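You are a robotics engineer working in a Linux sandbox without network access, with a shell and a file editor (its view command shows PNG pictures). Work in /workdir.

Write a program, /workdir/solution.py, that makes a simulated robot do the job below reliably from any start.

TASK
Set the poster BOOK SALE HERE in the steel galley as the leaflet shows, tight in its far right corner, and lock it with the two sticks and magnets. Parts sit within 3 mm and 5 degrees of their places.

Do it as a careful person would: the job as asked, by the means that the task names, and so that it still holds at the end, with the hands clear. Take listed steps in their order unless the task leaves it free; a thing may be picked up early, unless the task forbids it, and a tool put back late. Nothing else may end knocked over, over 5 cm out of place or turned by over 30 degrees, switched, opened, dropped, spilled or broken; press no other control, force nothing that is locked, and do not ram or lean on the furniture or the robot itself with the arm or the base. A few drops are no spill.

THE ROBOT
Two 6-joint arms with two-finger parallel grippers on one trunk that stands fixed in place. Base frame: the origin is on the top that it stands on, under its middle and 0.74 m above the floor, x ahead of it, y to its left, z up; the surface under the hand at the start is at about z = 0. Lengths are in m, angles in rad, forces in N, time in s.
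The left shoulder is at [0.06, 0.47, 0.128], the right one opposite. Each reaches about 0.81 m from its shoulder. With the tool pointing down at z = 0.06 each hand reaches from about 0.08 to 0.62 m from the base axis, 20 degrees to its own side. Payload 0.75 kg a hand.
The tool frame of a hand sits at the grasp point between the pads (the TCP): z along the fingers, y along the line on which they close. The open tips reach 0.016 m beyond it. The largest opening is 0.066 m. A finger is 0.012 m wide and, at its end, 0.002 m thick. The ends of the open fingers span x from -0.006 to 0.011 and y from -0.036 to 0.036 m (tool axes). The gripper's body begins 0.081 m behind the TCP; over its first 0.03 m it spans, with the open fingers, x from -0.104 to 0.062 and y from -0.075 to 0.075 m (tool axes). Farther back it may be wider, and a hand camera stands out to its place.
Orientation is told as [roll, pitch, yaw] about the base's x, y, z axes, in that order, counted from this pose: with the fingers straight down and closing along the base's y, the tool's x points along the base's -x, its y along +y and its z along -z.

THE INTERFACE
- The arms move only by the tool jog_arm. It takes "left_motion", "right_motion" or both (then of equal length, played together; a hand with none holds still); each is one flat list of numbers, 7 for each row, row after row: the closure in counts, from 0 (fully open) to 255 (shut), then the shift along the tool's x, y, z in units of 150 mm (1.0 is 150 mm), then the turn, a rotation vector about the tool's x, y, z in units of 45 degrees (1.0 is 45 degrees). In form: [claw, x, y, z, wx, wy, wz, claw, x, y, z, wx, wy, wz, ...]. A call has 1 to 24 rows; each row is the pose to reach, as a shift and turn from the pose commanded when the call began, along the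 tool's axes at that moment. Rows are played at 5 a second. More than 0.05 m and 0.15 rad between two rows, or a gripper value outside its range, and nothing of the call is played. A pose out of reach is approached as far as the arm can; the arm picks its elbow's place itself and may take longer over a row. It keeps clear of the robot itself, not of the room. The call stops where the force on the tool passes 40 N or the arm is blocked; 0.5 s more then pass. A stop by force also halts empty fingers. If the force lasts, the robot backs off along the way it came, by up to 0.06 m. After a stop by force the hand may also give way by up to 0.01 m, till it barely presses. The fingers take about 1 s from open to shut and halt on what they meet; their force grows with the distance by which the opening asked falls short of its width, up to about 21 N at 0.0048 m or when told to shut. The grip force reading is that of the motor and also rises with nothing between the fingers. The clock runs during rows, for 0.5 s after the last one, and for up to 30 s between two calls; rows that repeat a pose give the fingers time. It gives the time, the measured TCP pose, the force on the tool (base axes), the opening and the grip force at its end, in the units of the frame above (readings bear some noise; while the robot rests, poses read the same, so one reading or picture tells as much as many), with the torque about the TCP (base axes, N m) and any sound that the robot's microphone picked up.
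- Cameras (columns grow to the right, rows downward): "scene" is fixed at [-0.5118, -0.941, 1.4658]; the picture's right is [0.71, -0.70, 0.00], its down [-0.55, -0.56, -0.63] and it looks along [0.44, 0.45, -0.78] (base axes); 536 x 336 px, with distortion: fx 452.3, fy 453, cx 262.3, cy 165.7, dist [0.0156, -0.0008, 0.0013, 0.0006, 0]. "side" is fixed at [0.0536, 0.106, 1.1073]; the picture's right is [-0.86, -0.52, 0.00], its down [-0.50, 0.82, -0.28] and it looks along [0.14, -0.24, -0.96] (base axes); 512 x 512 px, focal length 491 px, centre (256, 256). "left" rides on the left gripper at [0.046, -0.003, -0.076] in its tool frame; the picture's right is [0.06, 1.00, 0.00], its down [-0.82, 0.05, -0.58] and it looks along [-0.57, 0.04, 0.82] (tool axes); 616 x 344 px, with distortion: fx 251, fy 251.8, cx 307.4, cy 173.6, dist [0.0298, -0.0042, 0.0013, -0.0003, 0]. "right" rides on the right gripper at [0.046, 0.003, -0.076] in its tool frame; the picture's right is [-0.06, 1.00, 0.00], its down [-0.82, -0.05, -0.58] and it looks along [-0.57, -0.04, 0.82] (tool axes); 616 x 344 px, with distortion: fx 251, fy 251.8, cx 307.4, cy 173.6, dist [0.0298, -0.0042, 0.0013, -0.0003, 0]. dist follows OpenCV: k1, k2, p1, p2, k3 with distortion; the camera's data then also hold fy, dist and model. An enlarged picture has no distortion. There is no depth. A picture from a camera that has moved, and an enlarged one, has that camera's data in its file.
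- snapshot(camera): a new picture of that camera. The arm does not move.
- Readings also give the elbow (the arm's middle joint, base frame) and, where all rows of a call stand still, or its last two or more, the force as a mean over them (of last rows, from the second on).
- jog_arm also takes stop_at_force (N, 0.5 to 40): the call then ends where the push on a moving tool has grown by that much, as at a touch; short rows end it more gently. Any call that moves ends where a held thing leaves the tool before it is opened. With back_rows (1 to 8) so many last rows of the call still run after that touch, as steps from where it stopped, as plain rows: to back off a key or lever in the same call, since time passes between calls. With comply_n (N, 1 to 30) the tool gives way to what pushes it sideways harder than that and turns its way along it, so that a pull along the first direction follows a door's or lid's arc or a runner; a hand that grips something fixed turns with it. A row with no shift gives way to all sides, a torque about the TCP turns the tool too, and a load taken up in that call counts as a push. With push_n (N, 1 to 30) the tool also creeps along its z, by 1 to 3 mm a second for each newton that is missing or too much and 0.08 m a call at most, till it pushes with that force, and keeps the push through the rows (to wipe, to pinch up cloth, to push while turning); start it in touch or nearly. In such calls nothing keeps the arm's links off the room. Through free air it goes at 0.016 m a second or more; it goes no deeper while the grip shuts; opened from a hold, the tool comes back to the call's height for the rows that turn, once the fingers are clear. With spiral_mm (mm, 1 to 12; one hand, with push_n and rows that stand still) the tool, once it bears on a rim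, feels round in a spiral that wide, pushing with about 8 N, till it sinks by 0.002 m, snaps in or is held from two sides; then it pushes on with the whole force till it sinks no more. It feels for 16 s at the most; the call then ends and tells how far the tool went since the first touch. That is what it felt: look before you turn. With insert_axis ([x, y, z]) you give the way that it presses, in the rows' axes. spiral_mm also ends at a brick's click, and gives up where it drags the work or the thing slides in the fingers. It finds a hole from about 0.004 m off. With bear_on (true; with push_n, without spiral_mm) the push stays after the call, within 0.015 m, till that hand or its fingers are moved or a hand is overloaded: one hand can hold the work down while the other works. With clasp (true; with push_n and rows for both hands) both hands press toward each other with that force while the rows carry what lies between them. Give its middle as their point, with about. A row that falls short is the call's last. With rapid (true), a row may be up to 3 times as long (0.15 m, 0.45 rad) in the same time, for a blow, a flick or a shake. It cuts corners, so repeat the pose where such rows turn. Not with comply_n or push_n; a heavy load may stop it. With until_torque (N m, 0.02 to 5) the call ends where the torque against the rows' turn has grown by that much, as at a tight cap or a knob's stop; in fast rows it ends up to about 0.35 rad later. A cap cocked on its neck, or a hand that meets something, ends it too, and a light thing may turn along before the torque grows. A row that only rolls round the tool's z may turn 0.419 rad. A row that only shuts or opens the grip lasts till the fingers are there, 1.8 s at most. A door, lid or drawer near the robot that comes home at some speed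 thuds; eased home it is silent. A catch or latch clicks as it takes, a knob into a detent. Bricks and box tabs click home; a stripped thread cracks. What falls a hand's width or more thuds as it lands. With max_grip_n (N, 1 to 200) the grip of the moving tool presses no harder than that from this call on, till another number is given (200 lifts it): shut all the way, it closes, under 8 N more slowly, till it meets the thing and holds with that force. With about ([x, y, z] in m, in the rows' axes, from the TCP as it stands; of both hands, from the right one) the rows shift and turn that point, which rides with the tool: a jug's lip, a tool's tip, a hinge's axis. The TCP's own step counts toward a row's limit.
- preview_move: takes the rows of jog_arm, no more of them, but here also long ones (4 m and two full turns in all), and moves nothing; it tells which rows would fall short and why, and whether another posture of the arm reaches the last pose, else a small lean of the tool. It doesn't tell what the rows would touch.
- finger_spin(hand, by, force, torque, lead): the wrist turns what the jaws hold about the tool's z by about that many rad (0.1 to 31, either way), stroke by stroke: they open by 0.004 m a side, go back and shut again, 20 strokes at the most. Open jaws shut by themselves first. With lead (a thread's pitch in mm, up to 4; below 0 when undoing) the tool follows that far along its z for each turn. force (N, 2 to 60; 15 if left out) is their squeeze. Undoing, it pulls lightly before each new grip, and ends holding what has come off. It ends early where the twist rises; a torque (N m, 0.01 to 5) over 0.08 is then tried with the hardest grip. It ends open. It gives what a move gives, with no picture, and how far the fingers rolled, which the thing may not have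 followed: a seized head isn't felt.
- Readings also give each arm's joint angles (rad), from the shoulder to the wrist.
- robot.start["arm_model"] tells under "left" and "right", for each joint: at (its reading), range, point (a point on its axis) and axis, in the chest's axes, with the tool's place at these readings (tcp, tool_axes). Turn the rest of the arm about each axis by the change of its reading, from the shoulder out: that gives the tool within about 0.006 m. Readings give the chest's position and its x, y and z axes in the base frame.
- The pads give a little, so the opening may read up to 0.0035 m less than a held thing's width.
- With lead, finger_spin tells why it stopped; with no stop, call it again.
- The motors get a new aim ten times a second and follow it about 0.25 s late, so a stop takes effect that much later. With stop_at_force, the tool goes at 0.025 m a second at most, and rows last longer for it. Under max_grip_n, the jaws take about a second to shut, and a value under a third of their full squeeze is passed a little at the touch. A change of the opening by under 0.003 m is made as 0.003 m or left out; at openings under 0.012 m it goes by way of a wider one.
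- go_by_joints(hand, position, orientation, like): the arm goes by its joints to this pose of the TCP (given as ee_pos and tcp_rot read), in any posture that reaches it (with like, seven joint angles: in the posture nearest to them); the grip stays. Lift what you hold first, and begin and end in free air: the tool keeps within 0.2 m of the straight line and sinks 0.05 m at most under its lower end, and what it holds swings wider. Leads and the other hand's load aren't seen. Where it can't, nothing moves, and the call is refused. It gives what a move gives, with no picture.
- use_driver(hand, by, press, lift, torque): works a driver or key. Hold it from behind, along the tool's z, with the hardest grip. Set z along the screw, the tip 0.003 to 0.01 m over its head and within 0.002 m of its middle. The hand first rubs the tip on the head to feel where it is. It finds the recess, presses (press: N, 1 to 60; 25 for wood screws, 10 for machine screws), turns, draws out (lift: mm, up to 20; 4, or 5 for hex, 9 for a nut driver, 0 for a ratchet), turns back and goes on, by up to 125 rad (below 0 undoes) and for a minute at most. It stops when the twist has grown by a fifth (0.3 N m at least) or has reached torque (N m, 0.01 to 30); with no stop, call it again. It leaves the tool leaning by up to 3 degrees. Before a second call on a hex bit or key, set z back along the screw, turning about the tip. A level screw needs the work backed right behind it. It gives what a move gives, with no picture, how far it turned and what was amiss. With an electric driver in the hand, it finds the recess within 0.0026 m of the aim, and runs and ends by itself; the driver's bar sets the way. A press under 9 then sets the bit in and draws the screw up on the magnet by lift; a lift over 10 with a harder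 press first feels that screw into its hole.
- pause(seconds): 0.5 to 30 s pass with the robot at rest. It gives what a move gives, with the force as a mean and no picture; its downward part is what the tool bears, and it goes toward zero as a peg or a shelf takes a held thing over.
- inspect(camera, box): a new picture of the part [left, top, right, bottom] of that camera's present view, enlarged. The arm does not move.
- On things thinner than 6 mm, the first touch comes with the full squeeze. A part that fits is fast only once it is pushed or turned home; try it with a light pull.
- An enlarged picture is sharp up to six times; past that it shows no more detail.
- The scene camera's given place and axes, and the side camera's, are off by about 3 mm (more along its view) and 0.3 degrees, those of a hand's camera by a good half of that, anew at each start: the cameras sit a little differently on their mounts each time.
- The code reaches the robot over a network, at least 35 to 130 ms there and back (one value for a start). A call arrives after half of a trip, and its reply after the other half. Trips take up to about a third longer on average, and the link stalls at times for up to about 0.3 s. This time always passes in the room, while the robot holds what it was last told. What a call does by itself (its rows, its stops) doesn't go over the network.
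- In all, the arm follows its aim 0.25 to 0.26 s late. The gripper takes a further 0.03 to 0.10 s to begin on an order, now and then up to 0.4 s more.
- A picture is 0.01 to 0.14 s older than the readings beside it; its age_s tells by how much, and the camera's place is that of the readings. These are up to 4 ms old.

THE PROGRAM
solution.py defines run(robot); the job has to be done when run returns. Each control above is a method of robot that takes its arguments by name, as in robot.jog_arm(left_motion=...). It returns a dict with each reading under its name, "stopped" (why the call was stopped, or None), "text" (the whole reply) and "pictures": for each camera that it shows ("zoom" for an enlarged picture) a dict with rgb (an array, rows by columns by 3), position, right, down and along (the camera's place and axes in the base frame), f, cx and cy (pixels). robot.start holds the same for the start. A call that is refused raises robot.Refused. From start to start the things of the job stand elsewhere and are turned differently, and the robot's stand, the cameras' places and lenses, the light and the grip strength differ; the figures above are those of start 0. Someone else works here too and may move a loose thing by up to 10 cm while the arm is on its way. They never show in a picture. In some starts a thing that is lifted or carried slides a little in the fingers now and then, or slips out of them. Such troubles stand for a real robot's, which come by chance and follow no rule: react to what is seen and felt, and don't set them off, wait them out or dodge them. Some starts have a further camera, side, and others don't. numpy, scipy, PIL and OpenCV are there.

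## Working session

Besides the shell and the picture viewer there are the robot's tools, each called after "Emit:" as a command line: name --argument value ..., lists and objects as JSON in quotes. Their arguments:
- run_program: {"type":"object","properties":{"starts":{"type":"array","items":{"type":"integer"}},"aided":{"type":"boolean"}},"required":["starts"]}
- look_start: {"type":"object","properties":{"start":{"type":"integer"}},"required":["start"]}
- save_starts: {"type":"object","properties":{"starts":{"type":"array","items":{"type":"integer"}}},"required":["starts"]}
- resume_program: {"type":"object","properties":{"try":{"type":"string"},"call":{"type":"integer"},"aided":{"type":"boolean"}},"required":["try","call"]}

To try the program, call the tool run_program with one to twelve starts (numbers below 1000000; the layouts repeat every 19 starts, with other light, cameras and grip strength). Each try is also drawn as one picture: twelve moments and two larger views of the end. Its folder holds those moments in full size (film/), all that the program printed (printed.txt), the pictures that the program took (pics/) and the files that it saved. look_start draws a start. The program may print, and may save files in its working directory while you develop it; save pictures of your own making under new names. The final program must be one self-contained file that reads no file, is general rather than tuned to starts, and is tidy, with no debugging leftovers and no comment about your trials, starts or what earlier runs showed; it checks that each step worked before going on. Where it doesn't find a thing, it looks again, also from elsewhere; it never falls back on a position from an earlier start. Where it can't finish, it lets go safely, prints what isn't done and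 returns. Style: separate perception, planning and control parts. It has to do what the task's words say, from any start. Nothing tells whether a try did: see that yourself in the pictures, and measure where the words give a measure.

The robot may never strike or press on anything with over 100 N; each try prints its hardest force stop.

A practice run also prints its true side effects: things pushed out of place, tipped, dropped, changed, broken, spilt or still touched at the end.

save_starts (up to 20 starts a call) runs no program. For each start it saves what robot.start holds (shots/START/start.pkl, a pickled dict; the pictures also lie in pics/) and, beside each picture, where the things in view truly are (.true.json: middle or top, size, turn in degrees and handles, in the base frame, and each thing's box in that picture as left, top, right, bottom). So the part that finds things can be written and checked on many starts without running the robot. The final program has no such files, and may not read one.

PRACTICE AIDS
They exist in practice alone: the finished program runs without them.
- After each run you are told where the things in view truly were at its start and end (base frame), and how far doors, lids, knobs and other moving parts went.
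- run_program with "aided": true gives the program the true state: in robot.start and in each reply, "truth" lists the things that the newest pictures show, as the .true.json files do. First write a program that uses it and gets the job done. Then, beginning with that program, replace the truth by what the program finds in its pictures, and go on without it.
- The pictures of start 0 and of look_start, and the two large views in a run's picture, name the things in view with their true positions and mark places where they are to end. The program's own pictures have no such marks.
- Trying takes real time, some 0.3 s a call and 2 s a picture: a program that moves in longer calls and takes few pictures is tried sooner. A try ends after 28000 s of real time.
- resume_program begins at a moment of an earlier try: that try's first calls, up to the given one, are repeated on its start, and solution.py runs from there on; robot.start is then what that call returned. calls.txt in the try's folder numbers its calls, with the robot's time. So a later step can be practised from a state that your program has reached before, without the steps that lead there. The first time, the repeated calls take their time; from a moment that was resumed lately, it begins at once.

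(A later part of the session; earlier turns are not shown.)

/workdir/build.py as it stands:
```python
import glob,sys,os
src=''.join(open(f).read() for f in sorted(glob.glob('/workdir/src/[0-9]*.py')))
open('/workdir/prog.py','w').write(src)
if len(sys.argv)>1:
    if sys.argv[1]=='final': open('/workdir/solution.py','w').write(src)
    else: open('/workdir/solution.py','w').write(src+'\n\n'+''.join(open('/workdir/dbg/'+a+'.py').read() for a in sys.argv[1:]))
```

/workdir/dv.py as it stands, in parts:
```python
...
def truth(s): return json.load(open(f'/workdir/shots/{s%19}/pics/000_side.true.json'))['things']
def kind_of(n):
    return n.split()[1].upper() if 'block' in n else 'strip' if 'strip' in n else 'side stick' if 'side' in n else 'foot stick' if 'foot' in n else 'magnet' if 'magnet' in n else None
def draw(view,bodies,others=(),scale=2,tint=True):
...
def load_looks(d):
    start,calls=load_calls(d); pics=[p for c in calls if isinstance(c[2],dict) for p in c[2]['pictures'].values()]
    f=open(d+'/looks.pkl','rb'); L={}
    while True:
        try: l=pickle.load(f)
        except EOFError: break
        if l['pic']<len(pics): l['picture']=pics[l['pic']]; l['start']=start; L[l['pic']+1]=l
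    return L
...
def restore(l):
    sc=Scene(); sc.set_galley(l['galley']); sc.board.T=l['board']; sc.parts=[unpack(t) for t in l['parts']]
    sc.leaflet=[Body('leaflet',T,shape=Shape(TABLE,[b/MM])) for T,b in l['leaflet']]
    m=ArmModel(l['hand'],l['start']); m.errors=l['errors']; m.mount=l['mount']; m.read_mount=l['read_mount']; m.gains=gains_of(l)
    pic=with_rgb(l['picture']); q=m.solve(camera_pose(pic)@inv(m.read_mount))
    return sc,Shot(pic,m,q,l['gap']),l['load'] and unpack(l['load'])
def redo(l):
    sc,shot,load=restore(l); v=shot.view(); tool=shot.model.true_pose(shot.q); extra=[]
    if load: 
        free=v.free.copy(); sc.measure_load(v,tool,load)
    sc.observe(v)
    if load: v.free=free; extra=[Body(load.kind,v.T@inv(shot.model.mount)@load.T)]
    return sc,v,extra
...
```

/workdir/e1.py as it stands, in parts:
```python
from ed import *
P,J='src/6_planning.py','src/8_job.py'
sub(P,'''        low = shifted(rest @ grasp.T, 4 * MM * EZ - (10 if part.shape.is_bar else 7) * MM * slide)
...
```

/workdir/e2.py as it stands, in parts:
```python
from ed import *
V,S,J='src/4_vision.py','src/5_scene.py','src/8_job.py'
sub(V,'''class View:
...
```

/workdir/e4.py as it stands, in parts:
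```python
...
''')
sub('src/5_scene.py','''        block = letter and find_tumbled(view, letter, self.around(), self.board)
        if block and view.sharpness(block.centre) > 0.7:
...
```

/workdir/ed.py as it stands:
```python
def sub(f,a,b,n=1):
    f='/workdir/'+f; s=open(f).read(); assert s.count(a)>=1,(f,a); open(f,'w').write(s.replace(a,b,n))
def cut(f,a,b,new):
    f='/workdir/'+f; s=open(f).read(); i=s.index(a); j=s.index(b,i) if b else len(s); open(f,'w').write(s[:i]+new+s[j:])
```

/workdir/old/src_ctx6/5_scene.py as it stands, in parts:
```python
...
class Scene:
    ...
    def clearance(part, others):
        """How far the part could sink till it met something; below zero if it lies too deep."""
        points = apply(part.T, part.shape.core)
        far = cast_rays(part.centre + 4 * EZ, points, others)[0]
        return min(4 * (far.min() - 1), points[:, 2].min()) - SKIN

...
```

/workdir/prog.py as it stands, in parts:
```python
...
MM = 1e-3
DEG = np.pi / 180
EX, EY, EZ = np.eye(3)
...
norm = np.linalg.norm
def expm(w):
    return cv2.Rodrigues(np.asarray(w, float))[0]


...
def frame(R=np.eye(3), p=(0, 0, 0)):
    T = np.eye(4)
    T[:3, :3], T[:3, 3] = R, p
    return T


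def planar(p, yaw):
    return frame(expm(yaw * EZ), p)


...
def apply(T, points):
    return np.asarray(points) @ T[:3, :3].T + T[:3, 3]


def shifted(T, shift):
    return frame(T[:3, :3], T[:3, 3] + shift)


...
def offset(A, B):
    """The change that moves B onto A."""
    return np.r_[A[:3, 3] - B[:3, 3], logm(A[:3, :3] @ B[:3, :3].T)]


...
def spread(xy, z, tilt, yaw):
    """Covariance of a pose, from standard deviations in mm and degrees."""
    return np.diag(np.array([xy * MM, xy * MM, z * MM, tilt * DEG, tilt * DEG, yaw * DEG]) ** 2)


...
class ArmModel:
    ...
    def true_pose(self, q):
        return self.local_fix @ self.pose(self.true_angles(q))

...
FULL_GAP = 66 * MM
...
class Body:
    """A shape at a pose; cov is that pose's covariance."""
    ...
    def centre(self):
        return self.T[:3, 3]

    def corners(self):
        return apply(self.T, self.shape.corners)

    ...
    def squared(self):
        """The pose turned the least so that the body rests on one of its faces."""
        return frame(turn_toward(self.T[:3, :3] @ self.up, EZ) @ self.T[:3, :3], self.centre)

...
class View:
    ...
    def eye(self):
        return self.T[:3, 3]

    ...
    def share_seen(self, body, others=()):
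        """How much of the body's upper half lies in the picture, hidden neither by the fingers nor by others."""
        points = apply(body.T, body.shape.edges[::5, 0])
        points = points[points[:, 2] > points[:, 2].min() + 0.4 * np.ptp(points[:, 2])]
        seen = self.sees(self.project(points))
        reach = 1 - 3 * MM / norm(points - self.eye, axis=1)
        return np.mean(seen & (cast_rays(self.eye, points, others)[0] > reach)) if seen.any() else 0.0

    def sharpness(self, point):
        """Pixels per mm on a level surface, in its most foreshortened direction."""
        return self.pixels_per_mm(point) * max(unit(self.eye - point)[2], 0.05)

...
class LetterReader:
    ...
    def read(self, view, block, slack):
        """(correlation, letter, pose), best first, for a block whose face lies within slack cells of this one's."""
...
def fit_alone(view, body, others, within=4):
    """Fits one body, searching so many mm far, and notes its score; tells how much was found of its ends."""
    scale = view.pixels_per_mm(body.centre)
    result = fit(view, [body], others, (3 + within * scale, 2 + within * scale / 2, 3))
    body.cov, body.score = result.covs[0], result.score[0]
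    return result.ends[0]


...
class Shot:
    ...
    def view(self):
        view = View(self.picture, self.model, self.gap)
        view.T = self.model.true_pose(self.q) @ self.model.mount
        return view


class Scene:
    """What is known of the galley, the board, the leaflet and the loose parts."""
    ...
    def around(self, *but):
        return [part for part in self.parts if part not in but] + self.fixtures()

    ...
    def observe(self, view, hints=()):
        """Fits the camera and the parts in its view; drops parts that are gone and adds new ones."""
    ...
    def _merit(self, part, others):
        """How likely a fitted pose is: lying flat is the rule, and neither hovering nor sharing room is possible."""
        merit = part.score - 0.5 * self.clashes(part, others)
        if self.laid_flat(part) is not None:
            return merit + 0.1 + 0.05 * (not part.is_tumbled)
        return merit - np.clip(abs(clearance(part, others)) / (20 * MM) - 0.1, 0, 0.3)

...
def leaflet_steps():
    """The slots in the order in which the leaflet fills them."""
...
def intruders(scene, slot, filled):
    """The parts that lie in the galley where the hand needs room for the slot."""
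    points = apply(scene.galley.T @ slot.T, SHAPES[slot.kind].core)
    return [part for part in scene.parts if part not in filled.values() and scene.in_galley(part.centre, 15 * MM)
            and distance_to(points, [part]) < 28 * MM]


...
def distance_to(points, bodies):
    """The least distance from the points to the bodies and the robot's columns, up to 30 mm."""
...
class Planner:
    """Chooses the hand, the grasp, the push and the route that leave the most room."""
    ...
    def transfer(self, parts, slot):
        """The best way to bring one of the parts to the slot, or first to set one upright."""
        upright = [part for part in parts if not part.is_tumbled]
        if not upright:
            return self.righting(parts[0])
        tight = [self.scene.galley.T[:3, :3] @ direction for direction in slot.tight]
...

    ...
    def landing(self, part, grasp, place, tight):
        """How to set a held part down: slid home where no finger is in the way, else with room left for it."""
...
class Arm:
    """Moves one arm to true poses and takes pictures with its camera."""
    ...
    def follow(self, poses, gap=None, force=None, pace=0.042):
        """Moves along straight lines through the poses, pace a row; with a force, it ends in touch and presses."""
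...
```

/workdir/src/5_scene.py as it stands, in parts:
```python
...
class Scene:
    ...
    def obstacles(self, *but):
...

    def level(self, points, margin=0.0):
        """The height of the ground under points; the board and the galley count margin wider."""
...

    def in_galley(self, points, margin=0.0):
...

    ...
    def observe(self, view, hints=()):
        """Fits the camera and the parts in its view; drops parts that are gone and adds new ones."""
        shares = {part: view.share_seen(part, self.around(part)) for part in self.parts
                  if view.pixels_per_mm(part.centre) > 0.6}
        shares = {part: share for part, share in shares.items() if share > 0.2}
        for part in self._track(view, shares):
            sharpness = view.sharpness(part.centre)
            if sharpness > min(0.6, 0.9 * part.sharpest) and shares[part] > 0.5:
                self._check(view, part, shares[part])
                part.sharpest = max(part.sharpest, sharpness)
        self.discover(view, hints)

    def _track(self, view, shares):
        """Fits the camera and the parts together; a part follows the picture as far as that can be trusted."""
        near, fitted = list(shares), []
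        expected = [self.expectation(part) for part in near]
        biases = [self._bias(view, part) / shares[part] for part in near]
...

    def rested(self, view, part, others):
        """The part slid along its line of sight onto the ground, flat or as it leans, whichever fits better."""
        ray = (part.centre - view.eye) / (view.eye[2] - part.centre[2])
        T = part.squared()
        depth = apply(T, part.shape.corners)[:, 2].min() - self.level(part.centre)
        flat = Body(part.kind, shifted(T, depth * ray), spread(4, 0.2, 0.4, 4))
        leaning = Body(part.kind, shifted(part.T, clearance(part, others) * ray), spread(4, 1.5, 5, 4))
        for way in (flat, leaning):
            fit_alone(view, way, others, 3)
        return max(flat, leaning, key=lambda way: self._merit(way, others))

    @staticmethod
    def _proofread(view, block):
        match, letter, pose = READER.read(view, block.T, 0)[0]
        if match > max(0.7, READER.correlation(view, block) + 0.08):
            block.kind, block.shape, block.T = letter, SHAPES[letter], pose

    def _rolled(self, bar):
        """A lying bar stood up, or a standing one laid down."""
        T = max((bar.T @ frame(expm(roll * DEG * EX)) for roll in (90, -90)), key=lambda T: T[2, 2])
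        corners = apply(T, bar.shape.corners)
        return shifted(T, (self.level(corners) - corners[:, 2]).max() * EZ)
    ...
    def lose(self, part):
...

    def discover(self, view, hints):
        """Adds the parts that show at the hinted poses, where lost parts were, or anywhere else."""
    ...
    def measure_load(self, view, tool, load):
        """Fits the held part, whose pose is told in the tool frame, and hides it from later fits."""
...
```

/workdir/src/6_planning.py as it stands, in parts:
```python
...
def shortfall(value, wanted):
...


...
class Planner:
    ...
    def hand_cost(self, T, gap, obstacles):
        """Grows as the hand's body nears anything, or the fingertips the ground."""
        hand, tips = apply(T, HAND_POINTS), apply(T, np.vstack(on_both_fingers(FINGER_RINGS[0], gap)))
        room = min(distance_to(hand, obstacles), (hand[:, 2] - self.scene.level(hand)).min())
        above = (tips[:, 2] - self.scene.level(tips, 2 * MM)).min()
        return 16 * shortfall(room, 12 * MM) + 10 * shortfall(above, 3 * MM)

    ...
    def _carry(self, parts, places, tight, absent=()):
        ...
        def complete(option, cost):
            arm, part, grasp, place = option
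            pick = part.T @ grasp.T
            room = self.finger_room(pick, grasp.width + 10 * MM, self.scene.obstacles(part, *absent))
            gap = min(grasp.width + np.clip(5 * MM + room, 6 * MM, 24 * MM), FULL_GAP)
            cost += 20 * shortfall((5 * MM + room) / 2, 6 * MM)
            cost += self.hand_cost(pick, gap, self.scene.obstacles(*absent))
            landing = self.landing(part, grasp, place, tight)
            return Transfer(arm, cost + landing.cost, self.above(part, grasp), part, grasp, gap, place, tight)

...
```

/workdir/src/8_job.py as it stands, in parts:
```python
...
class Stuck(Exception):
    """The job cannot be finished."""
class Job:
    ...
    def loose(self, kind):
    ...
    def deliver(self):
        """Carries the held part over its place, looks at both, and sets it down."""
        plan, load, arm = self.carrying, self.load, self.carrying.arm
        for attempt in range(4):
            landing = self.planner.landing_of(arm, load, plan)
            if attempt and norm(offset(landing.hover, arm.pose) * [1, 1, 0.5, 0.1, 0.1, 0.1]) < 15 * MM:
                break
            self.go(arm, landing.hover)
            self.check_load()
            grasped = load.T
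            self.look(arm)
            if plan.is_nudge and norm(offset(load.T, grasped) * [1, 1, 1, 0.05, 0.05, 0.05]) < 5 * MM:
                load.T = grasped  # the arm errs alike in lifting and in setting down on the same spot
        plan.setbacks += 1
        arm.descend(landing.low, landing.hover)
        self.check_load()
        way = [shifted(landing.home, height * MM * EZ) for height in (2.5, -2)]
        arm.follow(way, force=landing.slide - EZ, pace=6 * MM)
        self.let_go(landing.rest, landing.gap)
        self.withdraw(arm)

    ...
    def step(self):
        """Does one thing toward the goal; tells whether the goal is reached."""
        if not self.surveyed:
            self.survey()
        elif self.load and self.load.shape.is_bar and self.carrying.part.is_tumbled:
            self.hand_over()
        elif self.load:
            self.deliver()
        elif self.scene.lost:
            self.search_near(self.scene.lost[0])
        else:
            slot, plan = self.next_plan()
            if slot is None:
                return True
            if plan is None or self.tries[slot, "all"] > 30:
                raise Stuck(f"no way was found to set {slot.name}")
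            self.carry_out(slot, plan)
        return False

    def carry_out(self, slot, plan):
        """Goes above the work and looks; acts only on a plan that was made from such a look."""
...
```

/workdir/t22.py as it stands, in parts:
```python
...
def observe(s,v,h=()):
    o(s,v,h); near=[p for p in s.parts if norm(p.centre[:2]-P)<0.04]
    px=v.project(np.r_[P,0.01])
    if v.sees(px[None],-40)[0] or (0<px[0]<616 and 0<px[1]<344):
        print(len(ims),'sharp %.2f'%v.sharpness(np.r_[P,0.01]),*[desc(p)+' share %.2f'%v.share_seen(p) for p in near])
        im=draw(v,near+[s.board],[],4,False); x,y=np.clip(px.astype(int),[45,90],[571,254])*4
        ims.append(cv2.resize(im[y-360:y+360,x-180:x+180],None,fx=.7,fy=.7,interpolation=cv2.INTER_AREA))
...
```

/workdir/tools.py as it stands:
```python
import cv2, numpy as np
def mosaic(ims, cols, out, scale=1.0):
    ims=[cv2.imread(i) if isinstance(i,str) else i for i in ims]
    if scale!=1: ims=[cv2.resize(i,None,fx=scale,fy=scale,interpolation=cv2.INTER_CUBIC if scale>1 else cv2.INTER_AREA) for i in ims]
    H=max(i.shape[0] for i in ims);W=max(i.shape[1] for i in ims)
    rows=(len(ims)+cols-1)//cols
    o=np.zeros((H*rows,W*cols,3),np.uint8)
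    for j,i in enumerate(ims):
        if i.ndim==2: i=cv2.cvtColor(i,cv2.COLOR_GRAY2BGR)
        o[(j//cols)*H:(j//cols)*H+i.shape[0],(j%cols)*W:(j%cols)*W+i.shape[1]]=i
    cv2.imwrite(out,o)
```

View /workdir/tmp/a.png

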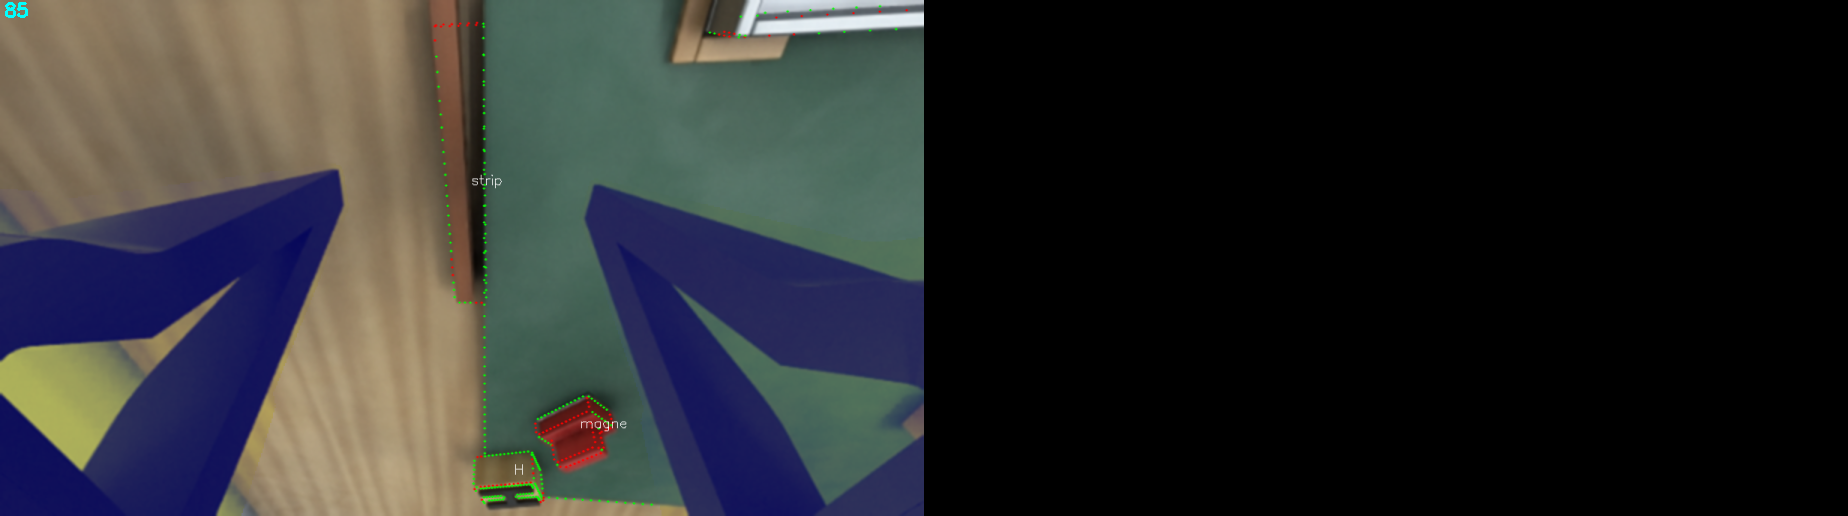

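```bash
cd /workdir; sed -i 's/v.sees(px\[None\],-40)\[0\] or //' t22.py; python t22.py runs/019_start8 0.521 0.212 | tail -8; sed -n '/^class Shape/,/^class Body/p' src/3_shapes.py
```

```text
12 sharp 0.57 strip(507 211 27 y24 t133 s0.89 b0.6) share 0.00
13 sharp 0.53 strip(507 214 27 y25 t137 s0.95 b0.6) share 1.00
14 sharp 0.52 strip(507 214 28 y24 t137 s0.96 b0.7) share 0.53
15 sharp 0.48 strip(507 214 28 y24 t137 s0.96 b0.7) share 0.00
16 sharp 0.42 strip(507 214 28 y24 t137 s0.96 b0.7) share 0.00
17 sharp 0.35 strip(507 214 28 y24 t137 s0.96 b0.7) share 0.76
18 sharp 0.29 strip(507 214 28 y24 t137 s0.96 b0.7) share 1.00
[0.51 0.49]
class Shape:
    """A rigid thing made of boxes, with sample points along its edges.

    An edge sample is a point, the edge's direction and the normals of the two faces that meet there.
    The core is a set of points that lie SKIN deep under the surface; ups are the directions that can
    point up while it rests on level ground.
    """

    def __init__(self, material, boxes, letter=None, has_edge=lambda point, axis: True, sole=None):
        self.material, self.letter = material, letter
        self.boxes = self.solids = np.array(boxes, float) * MM
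        self.faces = [(box, material) for box in self.boxes]
        self.ups = np.vstack([np.eye(3), -np.eye(3)])
        edges = [e for box in self.boxes for e in self._box_edges(box) if has_edge(e[0] / MM, e[1])]
        relief = []
        if letter:
            top = self.boxes[0, 1, 2]
            relief = [e for ring in glyph_rings(letter) for e in self._relief_edges(ring * MM, top, top + 3 * MM)]
            self.solids = self.boxes + [[0, 0, 0], [0, 0, 3 * MM]]
            self.stencil = paint(glyph_rings(letter), 0.25, 80) > 0.5
        if sole:
            self.faces.append((np.array(sole) * MM, STEEL))
            self.solids = np.array([(self.faces[-1][0][0], self.boxes[0, 1]), *self.boxes[1:]])
        self.edges = np.array(edges + relief)
        self.is_ink = np.arange(len(self.edges)) >= len(edges)
        self.corners = np.vstack([box_corners(box) for box in self.solids])
        self.size = np.ptp(self.corners, axis=0)
        self.core = np.vstack([box_surface(box + [[SKIN], [-SKIN]], 6 * MM) for box in self.solids
                               if (box[1] - box[0]).min() > 2 * SKIN] or [self.corners])
        self.is_bar = len(boxes) == 1 and 0.1 < self.size[0] < 0.2

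    def inked(self, xy):
        column, row = np.clip(xy / (0.25 * MM) + 80.5, 0, 160).astype(int)
        return self.stencil[row, column]

    @staticmethod
    def _box_edges(box):
        for a in range(3):
            b, c = (a + 1) % 3, (a + 2) % 3
            count = max(2, int((box[1, a] - box[0, a]) / (3 * MM)))
            count = min(count, 12 + count // 3)
            for i, j, share in itertools.product((0, 1), (0, 1), (np.arange(count) + 0.8) / (count + 0.6)):
                point = box[0] + share * (box[1] - box[0])
                point[b], point[c] = box[i, b], box[j, c]
                yield point, np.eye(3)[a], (2 * i - 1) * np.eye(3)[b], (2 * j - 1) * np.eye(3)[c]

    @staticmethod
    def _relief_edges(ring, foot, top):
        ring = np.vstack([ring, ring[:1]])
        run = np.r_[0, np.cumsum(norm(np.diff(ring, axis=0), axis=1))]

        def at(s):
            return np.array([np.interp(s % run[-1], run, ring[:, 0]), np.interp(s % run[-1], run, ring[:, 1]), 0])

        for s in np.arange(MM, run[-1], 2 * MM):
            along = at(s + MM) - at(s - MM)
            if norm(along) > 1.93 * MM:
                outward = np.cross(unit(along), EZ)
                yield at(s) + foot * EZ, unit(along), -EZ, outward
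                yield at(s) + top * EZ, unit(along), EZ, outward


def bar(material, length, width, height):
    half = np.array([length, width, height]) / 2
    return Shape(material, [(-half, half)])


# Parts have their origin in their middle and z up; a letter's top is toward y, and the fingers close along y.
SHAPES = {letter: Shape(WOOD, [((-15, -21, -11.5), (15, 21, 8.5))], letter) for letter in GLYPHS}
SHAPES["strip"] = bar(BROWN, 120, 8, 16)
SHAPES["side stick"] = bar(BLUE, 140, 20, 16)
SHAPES["foot stick"] = bar(YELLOW, 118, 20, 16)
SHAPES["magnet"] = Shape(RED, [((-20, -11, -12), (20, 11, -2)), ((-14.5, -3.7, -2), (14.5, 3.7, 13.6))],
                         has_edge=lambda point, axis: abs(point[0]) > 15 or abs(point[1]) > 4 or point[2] > 0,
                         sole=((-20, -11, -14), (20, 11, -12)))
SHAPES["magnet"].ups = unit(np.array([EZ, EY, -EY, EX, -EX, (0, 16, -7), (0, -16, -7)]))

# The galley has its origin on its floor in the far right corner, the board in the middle of its top.
WIDTH, DEPTH, WALL, WALL_HEIGHT = 192, 212, 4, 16
BOARD_Z, FLOOR_Z = 9 * MM, 13 * MM


def galley_has_edge(point, axis):
    if point[2] > 0.1:
        return True
    return point[2] > -0.1 and axis[2] == 0 and point[0] < 0.1 and -0.1 < point[1] < WIDTH + 0.1


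GALLEY = Shape(STEEL, [((0, -WALL, 0), (WALL, WIDTH + WALL, WALL_HEIGHT)), ((-DEPTH, -WALL, 0), (0, 0, WALL_HEIGHT)),
                       ((-DEPTH, WIDTH, 0), (0, WIDTH + WALL, WALL_HEIGHT)),
                       ((-DEPTH, -WALL, -4), (WALL, WIDTH + WALL, 0))], has_edge=galley_has_edge)
CHOCKS = Shape(WOOD, [((x, y, -4), (x + dx, y + dy, 2)) for x, y, dx, dy in (
    (WALL, -WALL - 8, 8, 34), (WALL, WIDTH + WALL - 26, 8, 34), (WALL - 26, -WALL - 8, 26, 8),
    (WALL - 26, WIDTH + WALL, 26, 8), (-DEPTH - 8, -WALL - 8, 8, 34), (-DEPTH - 8, WIDTH + WALL - 26, 8, 34),
    (-DEPTH, -WALL - 8, 26, 8), (-DEPTH, WIDTH + WALL, 26, 8))])
BOARD_SHAPE = Shape(BOARD, [((-150, -421, -1), (150, 421, 0))], has_edge=lambda point, axis: point[2] > -0.1)
BOARD_FROM_GALLEY = frame(p=np.array([-79, WIDTH / 2, -4]) * MM)
LEAFLET_GAP, LEAFLET_LEAN = 20 * MM, 30 * DEG  # how far behind the board a leaflet stands, and how it leans back

# The hand, in the tool frame. A finger is three convex pieces, with y counted outward from its pad.
FULL_GAP = 66 * MM
FINGERTIP = np.array([3.3, 0, 16]) * MM
FINGER_SECTIONS = [((-1.7, 8.4), (0, 1.6), 16), ((-18.6, 21), (4.3, 23.5), -33), ((-23, 22.5), (5, 24.5), -39),
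                   ((-27, 30), (5.5, 25.5), -47), ((-27, 30), (6, 26), -55), ((-20, 22), (6, 26), -62),
                   ((-20, 22), (6, 26), -73)]
FINGER_RINGS = np.array([[(x, y, z) for x in xs for y in ys] for xs, ys, z in FINGER_SECTIONS]) * MM
HAND_BOXES = np.array([((-25, -75, -111), (31, 75, -73)), ((-110, -28, -160), (0, 28, -81)),
                       ((30, -14, -100), (62, 14, -66)), ((-45, -45, -220), (45, 45, -111))]) * MM

# The robot's own fixed parts, as upright cylinders: x, y, radius, height.
COLUMNS = np.array([(0, 0, 47, 90), (0, 0, 28, 1200), (60, 470, 110, 30), (60, -470, 110, 30),
                    (60, 470, 92, 260), (60, -470, 92, 260)]) * MM


def on_both_fingers(points, gap):
    return [(points + gap / 2 * EY) * [1, side, 1] for side in (1, -1)]


class Body:
```

View /workdir/tmp/a.png

```text
read_image /workdir/tmp/a.png failed: ret.returncode=1, ret.stderr=b'convert: the picture is 4788x504 pixels; each side may be at most 4096\n'
```

```bash
cd /workdir; cat > t23.py <<'E'
from dv import *
L=load_looks('runs/019_start8'); ims=[]
def d2(p): return '%s ax %s roll %s s%.2f'%((p.centre*1e3).round(1),p.T[:3,0].round(2),p.T[2,1:3].round(2),p.score)
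for n in sorted(L):
    sc,shot,load=restore(L[n]); v=shot.view(); P=np.array([.524,.212,.01])
    p=min(sc.parts,key=lambda p:norm(p.centre-P))
    if v.share_seen(p)<0.2: continue
    before=d2(p); sc.observe(v); t=Body('strip',planar((.525,.212,.008),-89*DEG),spread(4,.2,.4,4)); fit_alone(v,t,sc.around(p),3)
    print(n,'sh %.2f share %.2f'%(v.sharpness(p.centre),v.share_seen(p)),before,'->',d2(p),'m%.2f'%sc._merit(p,sc.around(p)),'| true',d2(t),'m%.2f'%sc._merit(t,sc.around(p)))
    if n==85: ims=[draw(v,[],[],3,False)[:700,700:1150],draw(v,[p],[sc.board],3,False)[:700,700:1150],draw(v,[t],[sc.board],3,False)[:700,700:1150]]
mosaic(ims,3,'tmp/a.png')
E
python t23.py
```

```text
51 sh 0.58 share 0.65 [507.3 214.1  27.6] ax [ 0.22  0.92 -0.34] roll [ 0.59 -0.73] s0.96 -> [509.9 213.4  26. ] ax [ 0.16  0.93 -0.32] roll [ 0.45 -0.83] s0.81 m0.81 | true [521.6 212.2   8. ] ax [-0.01 -1.   -0.  ] roll [0. 1.] s0.33 m0.48
52 sh 0.34 share 0.47 [509.9 213.4  26. ] ax [ 0.16  0.93 -0.32] roll [ 0.45 -0.83] s0.81 -> [509.9 213.4  26. ] ax [ 0.16  0.93 -0.32] roll [ 0.45 -0.83] s0.06 m0.06 | true [525.1 212.9   8. ] ax [ 0.03 -1.    0.  ] roll [0. 1.] s0.81 m0.96
62 sh 0.69 share 0.47 [509.9 213.4  26. ] ax [ 0.16  0.93 -0.32] roll [ 0.45 -0.83] s0.06 -> [509.9 213.5  26. ] ax [ 0.16  0.93 -0.32] roll [ 0.45 -0.83] s0.86 m0.86 | true [524.9 212.    8. ] ax [ 0.03 -1.    0.  ] roll [-0.  1.] s0.34 m0.49
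68 sh 0.69 share 0.53 [509.9 213.5  26. ] ax [ 0.16  0.93 -0.32] roll [ 0.45 -0.83] s0.86 -> [509.8 213.5  25.9] ax [ 0.16  0.93 -0.32] roll [ 0.45 -0.83] s0.84 m0.84 | true [524.5 212.    8. ] ax [ 0.03 -1.    0.  ] roll [-0.  1.] s0.58 m0.73
72 sh 0.99 share 1.00 [509.8 213.5  25.9] ax [ 0.16  0.93 -0.32] roll [ 0.45 -0.83] s0.84 -> [520.2 219.6  13.6] ax [ 0.11  0.98 -0.16] roll [ 0.08 -0.98] s0.91 m0.83 | true [524.9 212.8   8. ] ax [ 0.02 -1.    0.  ] roll [0. 1.] s0.95 m1.10
75 sh 0.48 share 0.50 [520.2 219.6  13.6] ax [ 0.11  0.98 -0.16] roll [ 0.08 -0.98] s0.91 -> [520. 220.  14.] ax [ 0.12  0.98 -0.17] roll [ 0.08 -0.98] s0.51 m0.42 | true [525. 212.   8.] ax [ 0.02 -1.    0.  ] roll [0. 1.] s0.96 m1.11
76 sh 0.24 share 0.31 [520. 220.  14.] ax [ 0.12  0.98 -0.17] roll [ 0.08 -0.98] s0.51 -> [520.1 219.7  13.7] ax [ 0.11  0.98 -0.16] roll [ 0.08 -0.98] s0.46 m0.38 | true [522.9 212.2   8. ] ax [-0.01 -1.   -0.  ] roll [-0.  1.] s0.53 m0.68
82 sh 0.27 share 0.62 [520.1 219.7  13.7] ax [ 0.11  0.98 -0.16] roll [ 0.08 -0.98] s0.46 -> [520.  219.5  13.1] ax [ 0.11  0.98 -0.15] roll [ 0.08 -0.99] s0.44 m0.36 | true [519.1 210.7   8. ] ax [-0.02 -1.   -0.  ] roll [0. 1.] s0.70 m0.70
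83 sh 0.29 share 0.57 [520.  219.5  13.1] ax [ 0.11  0.98 -0.15] roll [ 0.08 -0.99] s0.44 -> [520.2 216.8   9.3] ax [ 0.1   0.99 -0.11] roll [ 0.06 -0.99] s0.58 m0.44 | true [519.3 210.6   8. ] ax [-0.03 -1.   -0.  ] roll [0. 1.] s0.70 m0.70
85 sh 1.38 share 1.00 [520.2 216.8   9.3] ax [ 0.1   0.99 -0.11] roll [ 0.06 -0.99] s0.58 -> [521.9 220.4   4. ] ax [-0.01  1.   -0.  ] roll [ 1. -0.] s0.66 m0.66 | true [525.1 213.    8. ] ax [ 0.02 -1.   -0.  ] roll [0.01 1.  ] s0.74 m0.89
```

View /workdir/tmp/a.png

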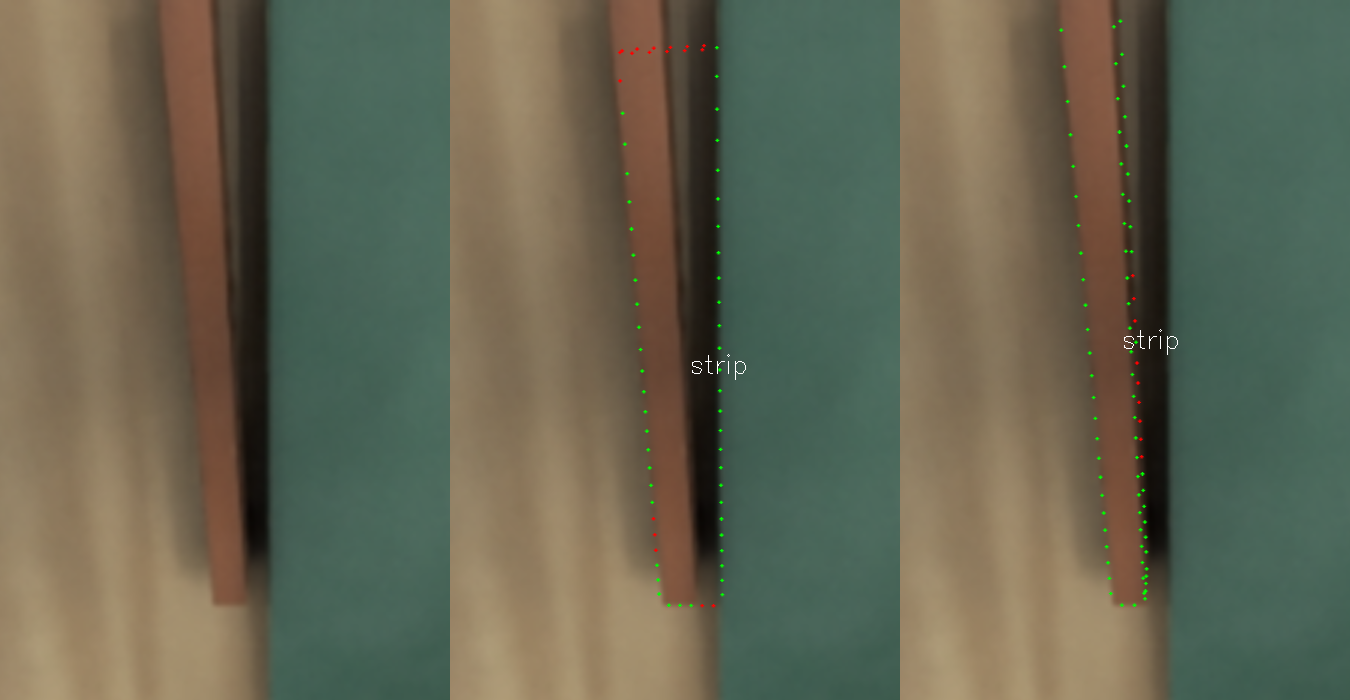

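```bash
cd /workdir; cp prog.py old/prog_ctx9.py; python - <<'E'
from dv import *
for s in range(19):
    print(s,*['%s %s y%.0f t%.0f;'%(kind_of(t['name'])[:4],np.round(t['centre'],3).tolist(),t['yaw'],t['tilt']) for t in truth(s) if kind_of(t['name']) and ((t['tilt']>20) or (kind_of(t['name']) in('strip','side stick','foot stick') and t['centre'][2]<0.0165))])
E
cat t12.py t3.py | cut -c1-220; sed -n 1,70p src/1_geometry.py | grep -n "^def \|^import\|^from" 
```

```text
0 E [0.379, -0.514, 0.018] y84 t25;
1
2
3 O [0.217, 0.395, 0.017] y93 t27;
4 stri [0.516, 0.235, 0.016] y131 t11;
5
6
7 stri [0.518, 0.283, 0.016] y129 t11;
8 stri [0.521, 0.212, 0.008] y-89 t0;
9 B [0.201, -0.408, 0.018] y168 t21; stri [0.518, 0.175, 0.016] y-32 t9;
10
11 K [0.196, 0.336, 0.017] y-7 t24; stri [0.518, 0.084, 0.016] y-25 t8;
12
13
14 E [0.2, 0.142, 0.017] y-2 t29;
15 stri [0.514, 0.201, 0.016] y-147 t9;
16 E [0.188, -0.116, 0.016] y-155 t21;
17 stri [0.517, 0.138, 0.016] y-35 t9;
18
# t12.py run... : replay the looks of a run through the present perception, carrying the scene along where no action lies between
from dv import *
for r in sys.argv[1:]:
    L=load_looks(glob.glob('runs/'+r)[0]); t=time.time(); print('==',r); sl=leaflet_steps()
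    for n,l in L.items():
        sc,shot,load=restore(l); before={p:p.T for p in sc.parts}; T0=load and load.T; v=shot.view()
        if load: sc.measure_load(v,shot.model.true_pose(shot.q),load)
        sc.observe(v); out=[]
        out+=['GONE '+desc(p) for p in before if p not in sc.parts]+['NEW '+desc(p) for p in sc.parts if p not in before]
        out+=['MOVED %s %s'%(desc(p),(offset(p.T,T)*[1e3,1e3,1e3,57,57,57]).round()) for p,T in before.items() if p in sc.parts and norm(offset(p.T,T)*[1,1,1,.03,.03,.03])>(0.003 if sc.in_galley(p.centre) else 0.007)]
        if load and (load.score<0.75 or norm(offset(load.T,T0)*[1,1,1,.05,.05,.05])>0.004 or load.kind=='magnet'): out.append('LOAD %s %s s%.2f'%(load.kind,(offset(load.T,T0)*[1e3,1e3,1e3,57,57,57]).round(1),load.score))
        if out: print(n,*out)
# dry planning on surveyed layouts
from dv import *
for s in map(int,sys.argv[1:]):
    shots,GT,BT,parts=pickle.load(open(f'tmp/shots{s}.pkl','rb'))
    rb=Replay(glob.glob(f'runs/*_start{s}/calls.pkl')[-1][:-10]); job=Job(rb); sc=job.scene; sc.set_galley(GT); sc.board.T=BT; sc.parts=[Body(k,T,spread(1,1,1,1)) for k,T in parts]
    slope=sc.board.T@frame(expm(LEAFLET_LEAN*EY),(0.15+LEAFLET_GAP,0,-BOARD_Z)); sc.leaflet=[Body('leaflet',slope,shape=Shape(TABLE,[((0,-420,0),(250,30,310))]))]
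    for it in range(90):
        t=time.time(); slot,p=job.next_plan(); t=time.time()-t
        if slot is None: break
        if p is None: print(slot.name,'NONE'); sc_part=job.loose(slot.kind)[0]; sc_part.T=sc.galley.T@slot.T; continue
        p.arm.q=p.arm.model.readings_for(p.hover)
        if type(p) is Look:
            print('look',slot.name,p.arm.hand,'%.1f'%p.cost)
            for q in sc.parts: q.cov=spread(1,1,1,1)
        elif isinstance(p,Push):
            print('      push',p.arm.hand,'%.1f'%p.cost,p.direction.round(),'gap %.0f lean %.0f'%(p.gap*1e3,np.arccos(-p.start[2,2])/DEG),'%.1fs'%t)
            for k,q in p.parts.items(): q.T=min(like_poses(k.kind,sc.galley.T@k.T),key=lambda T:norm(offset(T,q.T)))
        else:
            L=job.planner.landing(p.part,p.grasp,p.place,p.tight)
            print(slot.kind,'fetch' if p.tight else 'RELAY',p.arm.hand,'%.1f'%p.cost,(p.part.centre*1e3).round(),'w %.0f gap %.0f lean %.0f standoff %.0f lc %.1f'%(p.grasp.width*1e3,p.gap*1e3,np.arcsin(-p.grasp.T[2,0])/D
            p.part.T=L.rest
9:import heapq
10:import itertools
11:import re
12:from collections import Counter
13:from dataclasses import dataclass
14:from types import SimpleNamespace
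16:import cv2
17:import numpy as np
18:from scipy.linalg import block_diag
19:from scipy.spatial.transform import Rotation
34:def expm(w):
38:def logm(R):
42:def unit(v):
46:def orthonormal(R):
51:def frame(R=np.eye(3), p=(0, 0, 0)):
57:def planar(p, yaw):
61:def inv(T):
65:def apply(T, points):
69:def shifted(T, shift):
```

```bash
cd /workdir; python - <<'E'
from ed import *
cut0=open('src/5_scene.py').read()
a=cut0.index('    def rested(self'); b=cut0.index('    @staticmethod\n    def _proofread')
new='''    def rested(self, view, part, others):
        """The part slid along its lines of sight onto the ground, flat or as it leans, whichever fits better."""
        levels = sorted({float(self.level(part.centre, margin)) for margin in (-12 * MM, 12 * MM)})
        ways = [Body(part.kind, self._projected(view, part, level), spread(4, 0.2, 0.4, 4)) for level in levels]
        ray = (part.centre - view.eye) / (view.eye[2] - part.centre[2])
        ways.append(Body(part.kind, shifted(part.T, clearance(part, others) * ray), spread(4, 1.5, 5, 4)))
        for way in ways:
            fit_alone(view, way, others, 3)
        return max(ways, key=lambda way: self._merit(way, others))

    @staticmethod
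    def _projected(view, part, level):
        """The pose flat on that level in which the part would look most as it does now."""
        T, rays = part.squared(), part.corners() - view.eye
        flat = apply(T, part.shape.corners)
        heights = flat[:, 2] - flat[:, 2].min() + level
        seen = view.eye + rays * ((heights - view.eye[2]) / rays[:, 2])[:, None]
        turn = np.angle(np.vdot(*((points - points.mean(0)) @ [1, 1j, 0] for points in (flat, seen))))
        return planar(seen.mean(0), turn) @ shifted(T, -flat.mean(0))

'''
open('src/5_scene.py','w').write(cut0[:a]+new+cut0[b:])
sub('src/8_job.py','''        arm.follow(way, force=landing.slide - EZ, pace=6 * MM)
''','''        if load.kind == "magnet":
            arm.follow([way.pop(0)], force=landing.slide, pace=6 * MM)  # home before the steel takes hold of it
        arm.follow(way, force=landing.slide - EZ, pace=6 * MM)
''')
E
cat > t24.py <<'E'
# t24.py run x y : carry one part through all looks of a run
from dv import *
L=load_looks(sys.argv[1]); P=np.array([float(sys.argv[2]),float(sys.argv[3]),.01]); p=None
def d2(p): return '%s ax %s roll %s s%.2f b%.1f'%((p.centre*1e3).round(1),p.T[:3,0].round(2),p.T[2,1:3].round(2),p.score,p.belief)
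for n in sorted(L):
    sc,shot,load=restore(L[n]); v=shot.view()
    q=min(sc.parts,key=lambda p:norm(p.centre-P))
    if norm(q.centre-P)>.04: break
    p=p or q; sc.parts[sc.parts.index(q)]=p
    if v.share_seen(p)<0.2: continue
    if load: sc.measure_load(v,shot.model.true_pose(shot.q),load)
    sc.observe(v); p=min(sc.parts,key=lambda p:norm(p.centre-P)); print(n,'sh %.2f share %.2f'%(v.sharpness(p.centre),v.share_seen(p)),d2(p))
E
python t22.py runs/019_start8 0.521 0.212 | grep -v "share 0.00"; python t24.py runs/019_start8 0.521 0.212
```

```text
0 sharp 0.30
1 sharp 0.29 strip(523 213 10 y77 t116 s0.74 b0.0) share 0.50
2 sharp 0.29 strip(523 213 10 y77 t116 s0.74 b0.0) share 0.62
4 sharp 0.29 strip(512 212 18 y54 t126 s0.90 b0.3) share 1.00
7 sharp 0.26 strip(512 212 18 y54 t126 s0.90 b0.3) share 1.00
8 sharp 0.21 strip(512 212 18 y54 t126 s0.90 b0.3) share 1.00
9 sharp 0.18 strip(512 212 18 y54 t126 s0.90 b0.3) share 0.50
10 sharp 0.40 strip(524 212 8 y-84 t180 s0.43 b0.3) share 0.20
11 sharp 0.55 strip(525 212 8 y-97 t180 s0.94 b0.5) share 0.60
13 sharp 0.53 strip(525 212 8 y84 t180 s0.94 b0.6) share 0.73
14 sharp 0.52 strip(525 212 8 y110 t180 s0.97 b0.7) share 0.67
15 sharp 0.48 strip(525 212 8 y-13 t180 s0.86 b0.7) share 0.27
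17 sharp 0.35 strip(525 212 8 y-13 t180 s0.86 b0.7) share 0.27
18 sharp 0.29 strip(525 212 8 y-13 t180 s0.86 b0.7) share 0.80
[0.51 0.49]
51 sh 0.58 share 0.65 [509.9 213.8  25.9] ax [ 0.16  0.94 -0.32] roll [ 0.45 -0.83] s0.81 b0.9
52 sh 0.34 share 0.47 [509.9 213.8  25.9] ax [ 0.16  0.94 -0.32] roll [ 0.45 -0.83] s0.06 b0.9
62 sh 0.69 share 0.47 [510.  213.8  25.9] ax [ 0.16  0.94 -0.32] roll [ 0.45 -0.83] s0.84 b0.9
68 sh 0.69 share 0.53 [509.9 213.9  25.8] ax [ 0.16  0.94 -0.32] roll [ 0.45 -0.83] s0.84 b0.9
72 sh 0.95 share 0.87 [525.  212.5   8. ] ax [-0.02  1.   -0.  ] roll [ 0. -1.] s0.95 b1.2
76 sh 0.25 share 0.33 [524.9 212.5   8. ] ax [-0.02  1.    0.  ] roll [-0. -1.] s0.64 b1.2
77 sh 0.27 share 0.33 [524.7 212.4   8. ] ax [-0.02  1.    0.  ] roll [ 0. -1.] s0.60 b1.2
82 sh 0.28 share 0.47 [524.  212.2   8. ] ax [-0.02  1.    0.  ] roll [ 0. -1.] s0.71 b1.2
83 sh 0.29 share 0.47 [523.1 211.9   8. ] ax [-0.01  1.    0.  ] roll [ 0. -1.] s0.69 b1.2
85 sh 1.46 share 0.80 [525.  213.2   8. ] ax [-0.02  1.    0.  ] roll [ 0.01 -1.  ] s0.75 b1.5
```

```bash
cd /workdir; python - <<'E'
from ed import *
sub('src/5_scene.py','''        self.discover(view, hints)

''','''        self.discover(view, hints)
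        for part in self.parts:
            if part.shape.is_bar and part.T[2, 2] < -0.5:
                part.T = part.T @ frame(expm(np.pi * EX))  # a bar is the same either way up

''')
sub('src/8_job.py','''            if plan is None or self.tries[slot, "all"] > 30:
                raise Stuck(f"no way was found to set {slot.name}")
            self.carry_out(slot, plan)
        return False
''','''            if self.tries[slot, "all"] > 30:
                raise Stuck(f"no way was found to set {slot.name}")
            if plan is None:
                self.reconsider(slot)
            else:
                self.carry_out(slot, plan)
        return False

    def reconsider(self, slot):
        """Where no plan is found, forgets the parts in question, so that they are looked for anew."""
        self.tries[slot, "all"] += 7
        filled = self.filled()
        for part in [filled[slot]] if slot in filled else intruders(self.scene, slot, filled) or self.loose(slot.kind):
            self.scene.lose(part)
''')
E
cat > t25.py <<'E'
# t25.py : planner feasibility for single parts over the range of places
from dv import *
rng=np.random.default_rng(int(sys.argv[1])); N=int(sys.argv[2]); mode=sys.argv[3]
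L=load_looks('runs/019_start8'); sc,shot,_=restore(L[51])
class R:
    start=L[51]['start']
arms=[Arm(R,'right'),Arm(R,'left')]; Arm.can_descend=lambda *a:True
pl=Planner(sc,arms); slots=leaflet_steps(); edge=sc.board.corners()[:,0].max()
for i in range(N):
    if mode=='edge':
        kind='strip'; y=rng.uniform(.08,.42); g=rng.uniform(0,.012); lying=rng.random()<.6
        T=planar((edge+g+(.008 if lying else .004),y,.004 if lying else .008),np.pi/2)@frame(expm(lying*np.pi/2*EX)); tag='g%.0f %s y%.2f'%(g*1e3,'lying' if lying else 'stand',y)
    else:
        kind=rng.choice(['E','strip','magnet','side stick']); x,y=rng.uniform(.08,.54),rng.uniform(-.53,.5); yaw=rng.uniform(-np.pi,np.pi)
        b=Body(kind,planar((x,y,0),yaw)); c=b.corners(); b.T[2,3]=sc.level(c).max()-c[:,2].min(); T=b.T; tag='%s %.2f %.2f %.0f'%(kind,x,y,yaw/DEG)
        sc.parts=[]
        if sc.in_galley(c,.03).any() or distance_to(apply(T,b.shape.core),sc.obstacles())<.015: continue
    p=Body(kind,T,spread(1,1,1,1)); sc.parts=[p]; slot=next(s for s in slots if s.kind==kind)
    plan=pl.transfer([p],slot)
    if plan is None or plan.cost>12 or mode=='edge': print(tag,plan and '%.1f %s gap %.0f'%(plan.cost,plan.arm.hand,plan.gap*1e3),flush=True)
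E
(timeout 500 python t25.py 1 500 any > tmp/any.txt 2>&1 &) ; python t25.py 0 24 edge | sort; sleep 200; sort tmp/any.txt | paste - - -
```

```text
g0 stand y0.37 14.9 left gap 32
g10 lying y0.14 None
g10 lying y0.40 None
g10 stand y0.09 15.4 left gap 14
g10 stand y0.11 7.9 left gap 21
g11 lying y0.15 6.9 left gap 31
g11 lying y0.16 None
g11 stand y0.25 14.9 left gap 32
g2 lying y0.19 None
g2 lying y0.22 None
g3 lying y0.30 None
g3 lying y0.35 None
g3 stand y0.38 14.9 left gap 32
g4 lying y0.28 None
g4 stand y0.28 14.9 left gap 32
g5 lying y0.18 None
g5 lying y0.31 None
g5 stand y0.29 14.9 left gap 32
g6 lying y0.33 None
g7 lying y0.20 None
g8 stand y0.12 4.8 left gap 15
g8 stand y0.12 6.8 left gap 14
g8 stand y0.41 14.9 left gap 32
g9 lying y0.29 None
strip 0.52 -0.17 92 12.7 right gap 29		
```

```bash
cd /workdir; pgrep -af t25.py; sort tmp/any.txt | paste - - -; grep -n "reconsider\|either way up\|_projected\|takes hold of it\|eased off" src/*.py
```

```text
strip 0.52 -0.17 92 12.7 right gap 29		
src/5_scene.py:109:                part.T = part.T @ frame(expm(np.pi * EX))  # a bar is the same either way up
src/5_scene.py:189:        ways = [Body(part.kind, self._projected(view, part, level), spread(4, 0.2, 0.4, 4)) for level in levels]
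src/5_scene.py:197:    def _projected(view, part, level):
src/8_job.py:211:            plan.arm.follow([shifted(plan.arm.pose, 16 * MM * EZ)], pace=1.5 * MM)  # eased off the steel
src/8_job.py:263:            arm.follow([way.pop(0)], force=landing.slide, pace=6 * MM)  # home before the steel takes hold of it
src/8_job.py:316:                self.reconsider(slot)
src/8_job.py:321:    def reconsider(self, slot):
```

```bash
cd /workdir; python - <<'E'
from ed import *
sub('src/6_planning.py','''        above = (tips[:, 2] - self.scene.level(tips, 2 * MM)).min()
''','''        above = max((tips[:, 2] - self.scene.level(tips, 2 * MM)).min(), -2.5 * MM)
''')
sub('src/6_planning.py','''            gap = min(grasp.width + np.clip(5 * MM + room, 6 * MM, 24 * MM), FULL_GAP)
            cost += 20 * shortfall((5 * MM + room) / 2, 6 * MM)
            cost += self.hand_cost(pick, gap, self.scene.obstacles(*absent))
''','''            wide = min(grasp.width + np.clip(5 * MM + room, 6 * MM, 24 * MM), FULL_GAP)
            crowding, gap = min((self.hand_cost(pick, gap, self.scene.obstacles(*absent)) + risk, gap)
                                for gap, risk in ((wide, 0), (grasp.width + 6 * MM, 15)))
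            cost += crowding + 20 * shortfall((5 * MM + room) / 2, 6 * MM)
''')
E
time python t25.py 0 24 edge | sort | paste - -
cat > t26.py <<'E'
# t26.py runs : old against new perception, look by look
from dv import *
import importlib.util,dv
spec=importlib.util.spec_from_file_location('oldp','old/prog_ctx9.py'); old=importlib.util.module_from_spec(spec); sys.modules['oldp']=old; spec.loader.exec_module(old)
new_rested=Scene.rested
def old_rested(s,view,part,others):
    ray = (part.centre - view.eye) / (view.eye[2] - part.centre[2]); T = part.squared()
    depth = apply(T, part.shape.corners)[:, 2].min() - s.level(part.centre)
    flat = Body(part.kind, shifted(T, depth * ray), spread(4, 0.2, 0.4, 4))
    leaning = Body(part.kind, shifted(part.T, clearance(part, others) * ray), spread(4, 1.5, 5, 4))
    for way in (flat, leaning): fit_alone(view, way, others, 3)
    return max(flat, leaning, key=lambda way: s._merit(way, others))
for r in sys.argv[1:]:
    L=load_looks(r); s=int(r.split('start')[1]); TR=[t for t in truth(s) if kind_of(t['name'])]
    def tr(p):
        t=min((t for t in TR if kind_of(t['name'])==p.kind),key=lambda t:norm(p.centre-t['centre']),default=None)
        return 'T(%s y%.0f t%.0f)'%(' '.join('%.0f'%(v*1e3) for v in t['centre']),t['yaw'],t['tilt']) if t and norm(p.centre-t['centre'])<.03 else ''
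    for n,l in L.items():
        res=[]
        for f in (old_rested,new_rested): Scene.rested=f; res.append(redo(l)[0].parts)
        same=lambda p,q: p.kind==q.kind and norm(offset(p.T,q.T)*[1,1,1,.03,.03,.03])<.002
        a=[p for p in res[0] if not any(same(p,q) for q in res[1])]; b=[p for p in res[1] if not any(same(p,q) for q in res[0])]
        if a or b: print(r[5:],n,'OLD',*map(desc,a),'NEW',*map(desc,b),*{tr(p) for p in a+b},flush=True)
E
(python t26.py runs/016_start{48,57,58,60,63,65} > tmp/r1.txt 2>&1 &); python t26.py runs/016_start{68,70,72,73,74,75} > tmp/r2.txt 2>&1; sleep 20; cat tmp/r1.txt tmp/r2.txt | sed 's/ b[0-9.]*)/)/g' | cut -c1-190 | head -70
```

```text
g0 stand y0.37 14.9 left gap 32	g10 lying y0.14 16.6 left gap 22
g10 lying y0.40 15.8 left gap 22	g10 stand y0.09 15.4 left gap 14
g10 stand y0.11 7.9 left gap 21	g11 lying y0.15 6.9 left gap 31
g11 lying y0.16 16.3 left gap 22	g11 stand y0.25 14.9 left gap 32
g2 lying y0.19 None	g2 lying y0.22 None
g3 lying y0.30 None	g3 lying y0.35 None
g3 stand y0.38 14.9 left gap 32	g4 lying y0.28 None
g4 stand y0.28 14.9 left gap 32	g5 lying y0.18 None
g5 lying y0.31 None	g5 stand y0.29 14.9 left gap 32
g6 lying y0.33 None	g7 lying y0.20 15.9 left gap 22
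g8 stand y0.12 4.8 left gap 15	g8 stand y0.12 6.8 left gap 14
g8 stand y0.41 14.9 left gap 32	g9 lying y0.29 15.8 left gap 22
Still running in the background as job /tmp/bash_jobs.1000/e63d0e420128 (pid 8882).
real	0m48.240s
user	0m44.213s
sys	0m0.203s
```

```bash
cd /workdir; pgrep -af t26; cat tmp/r1.txt tmp/r2.txt | wc -l; cat tmp/r1.txt tmp/r2.txt | sed 's/ b[0-9.]*)/)/g' | cut -c1-190 | head -60
```

```text
0
```

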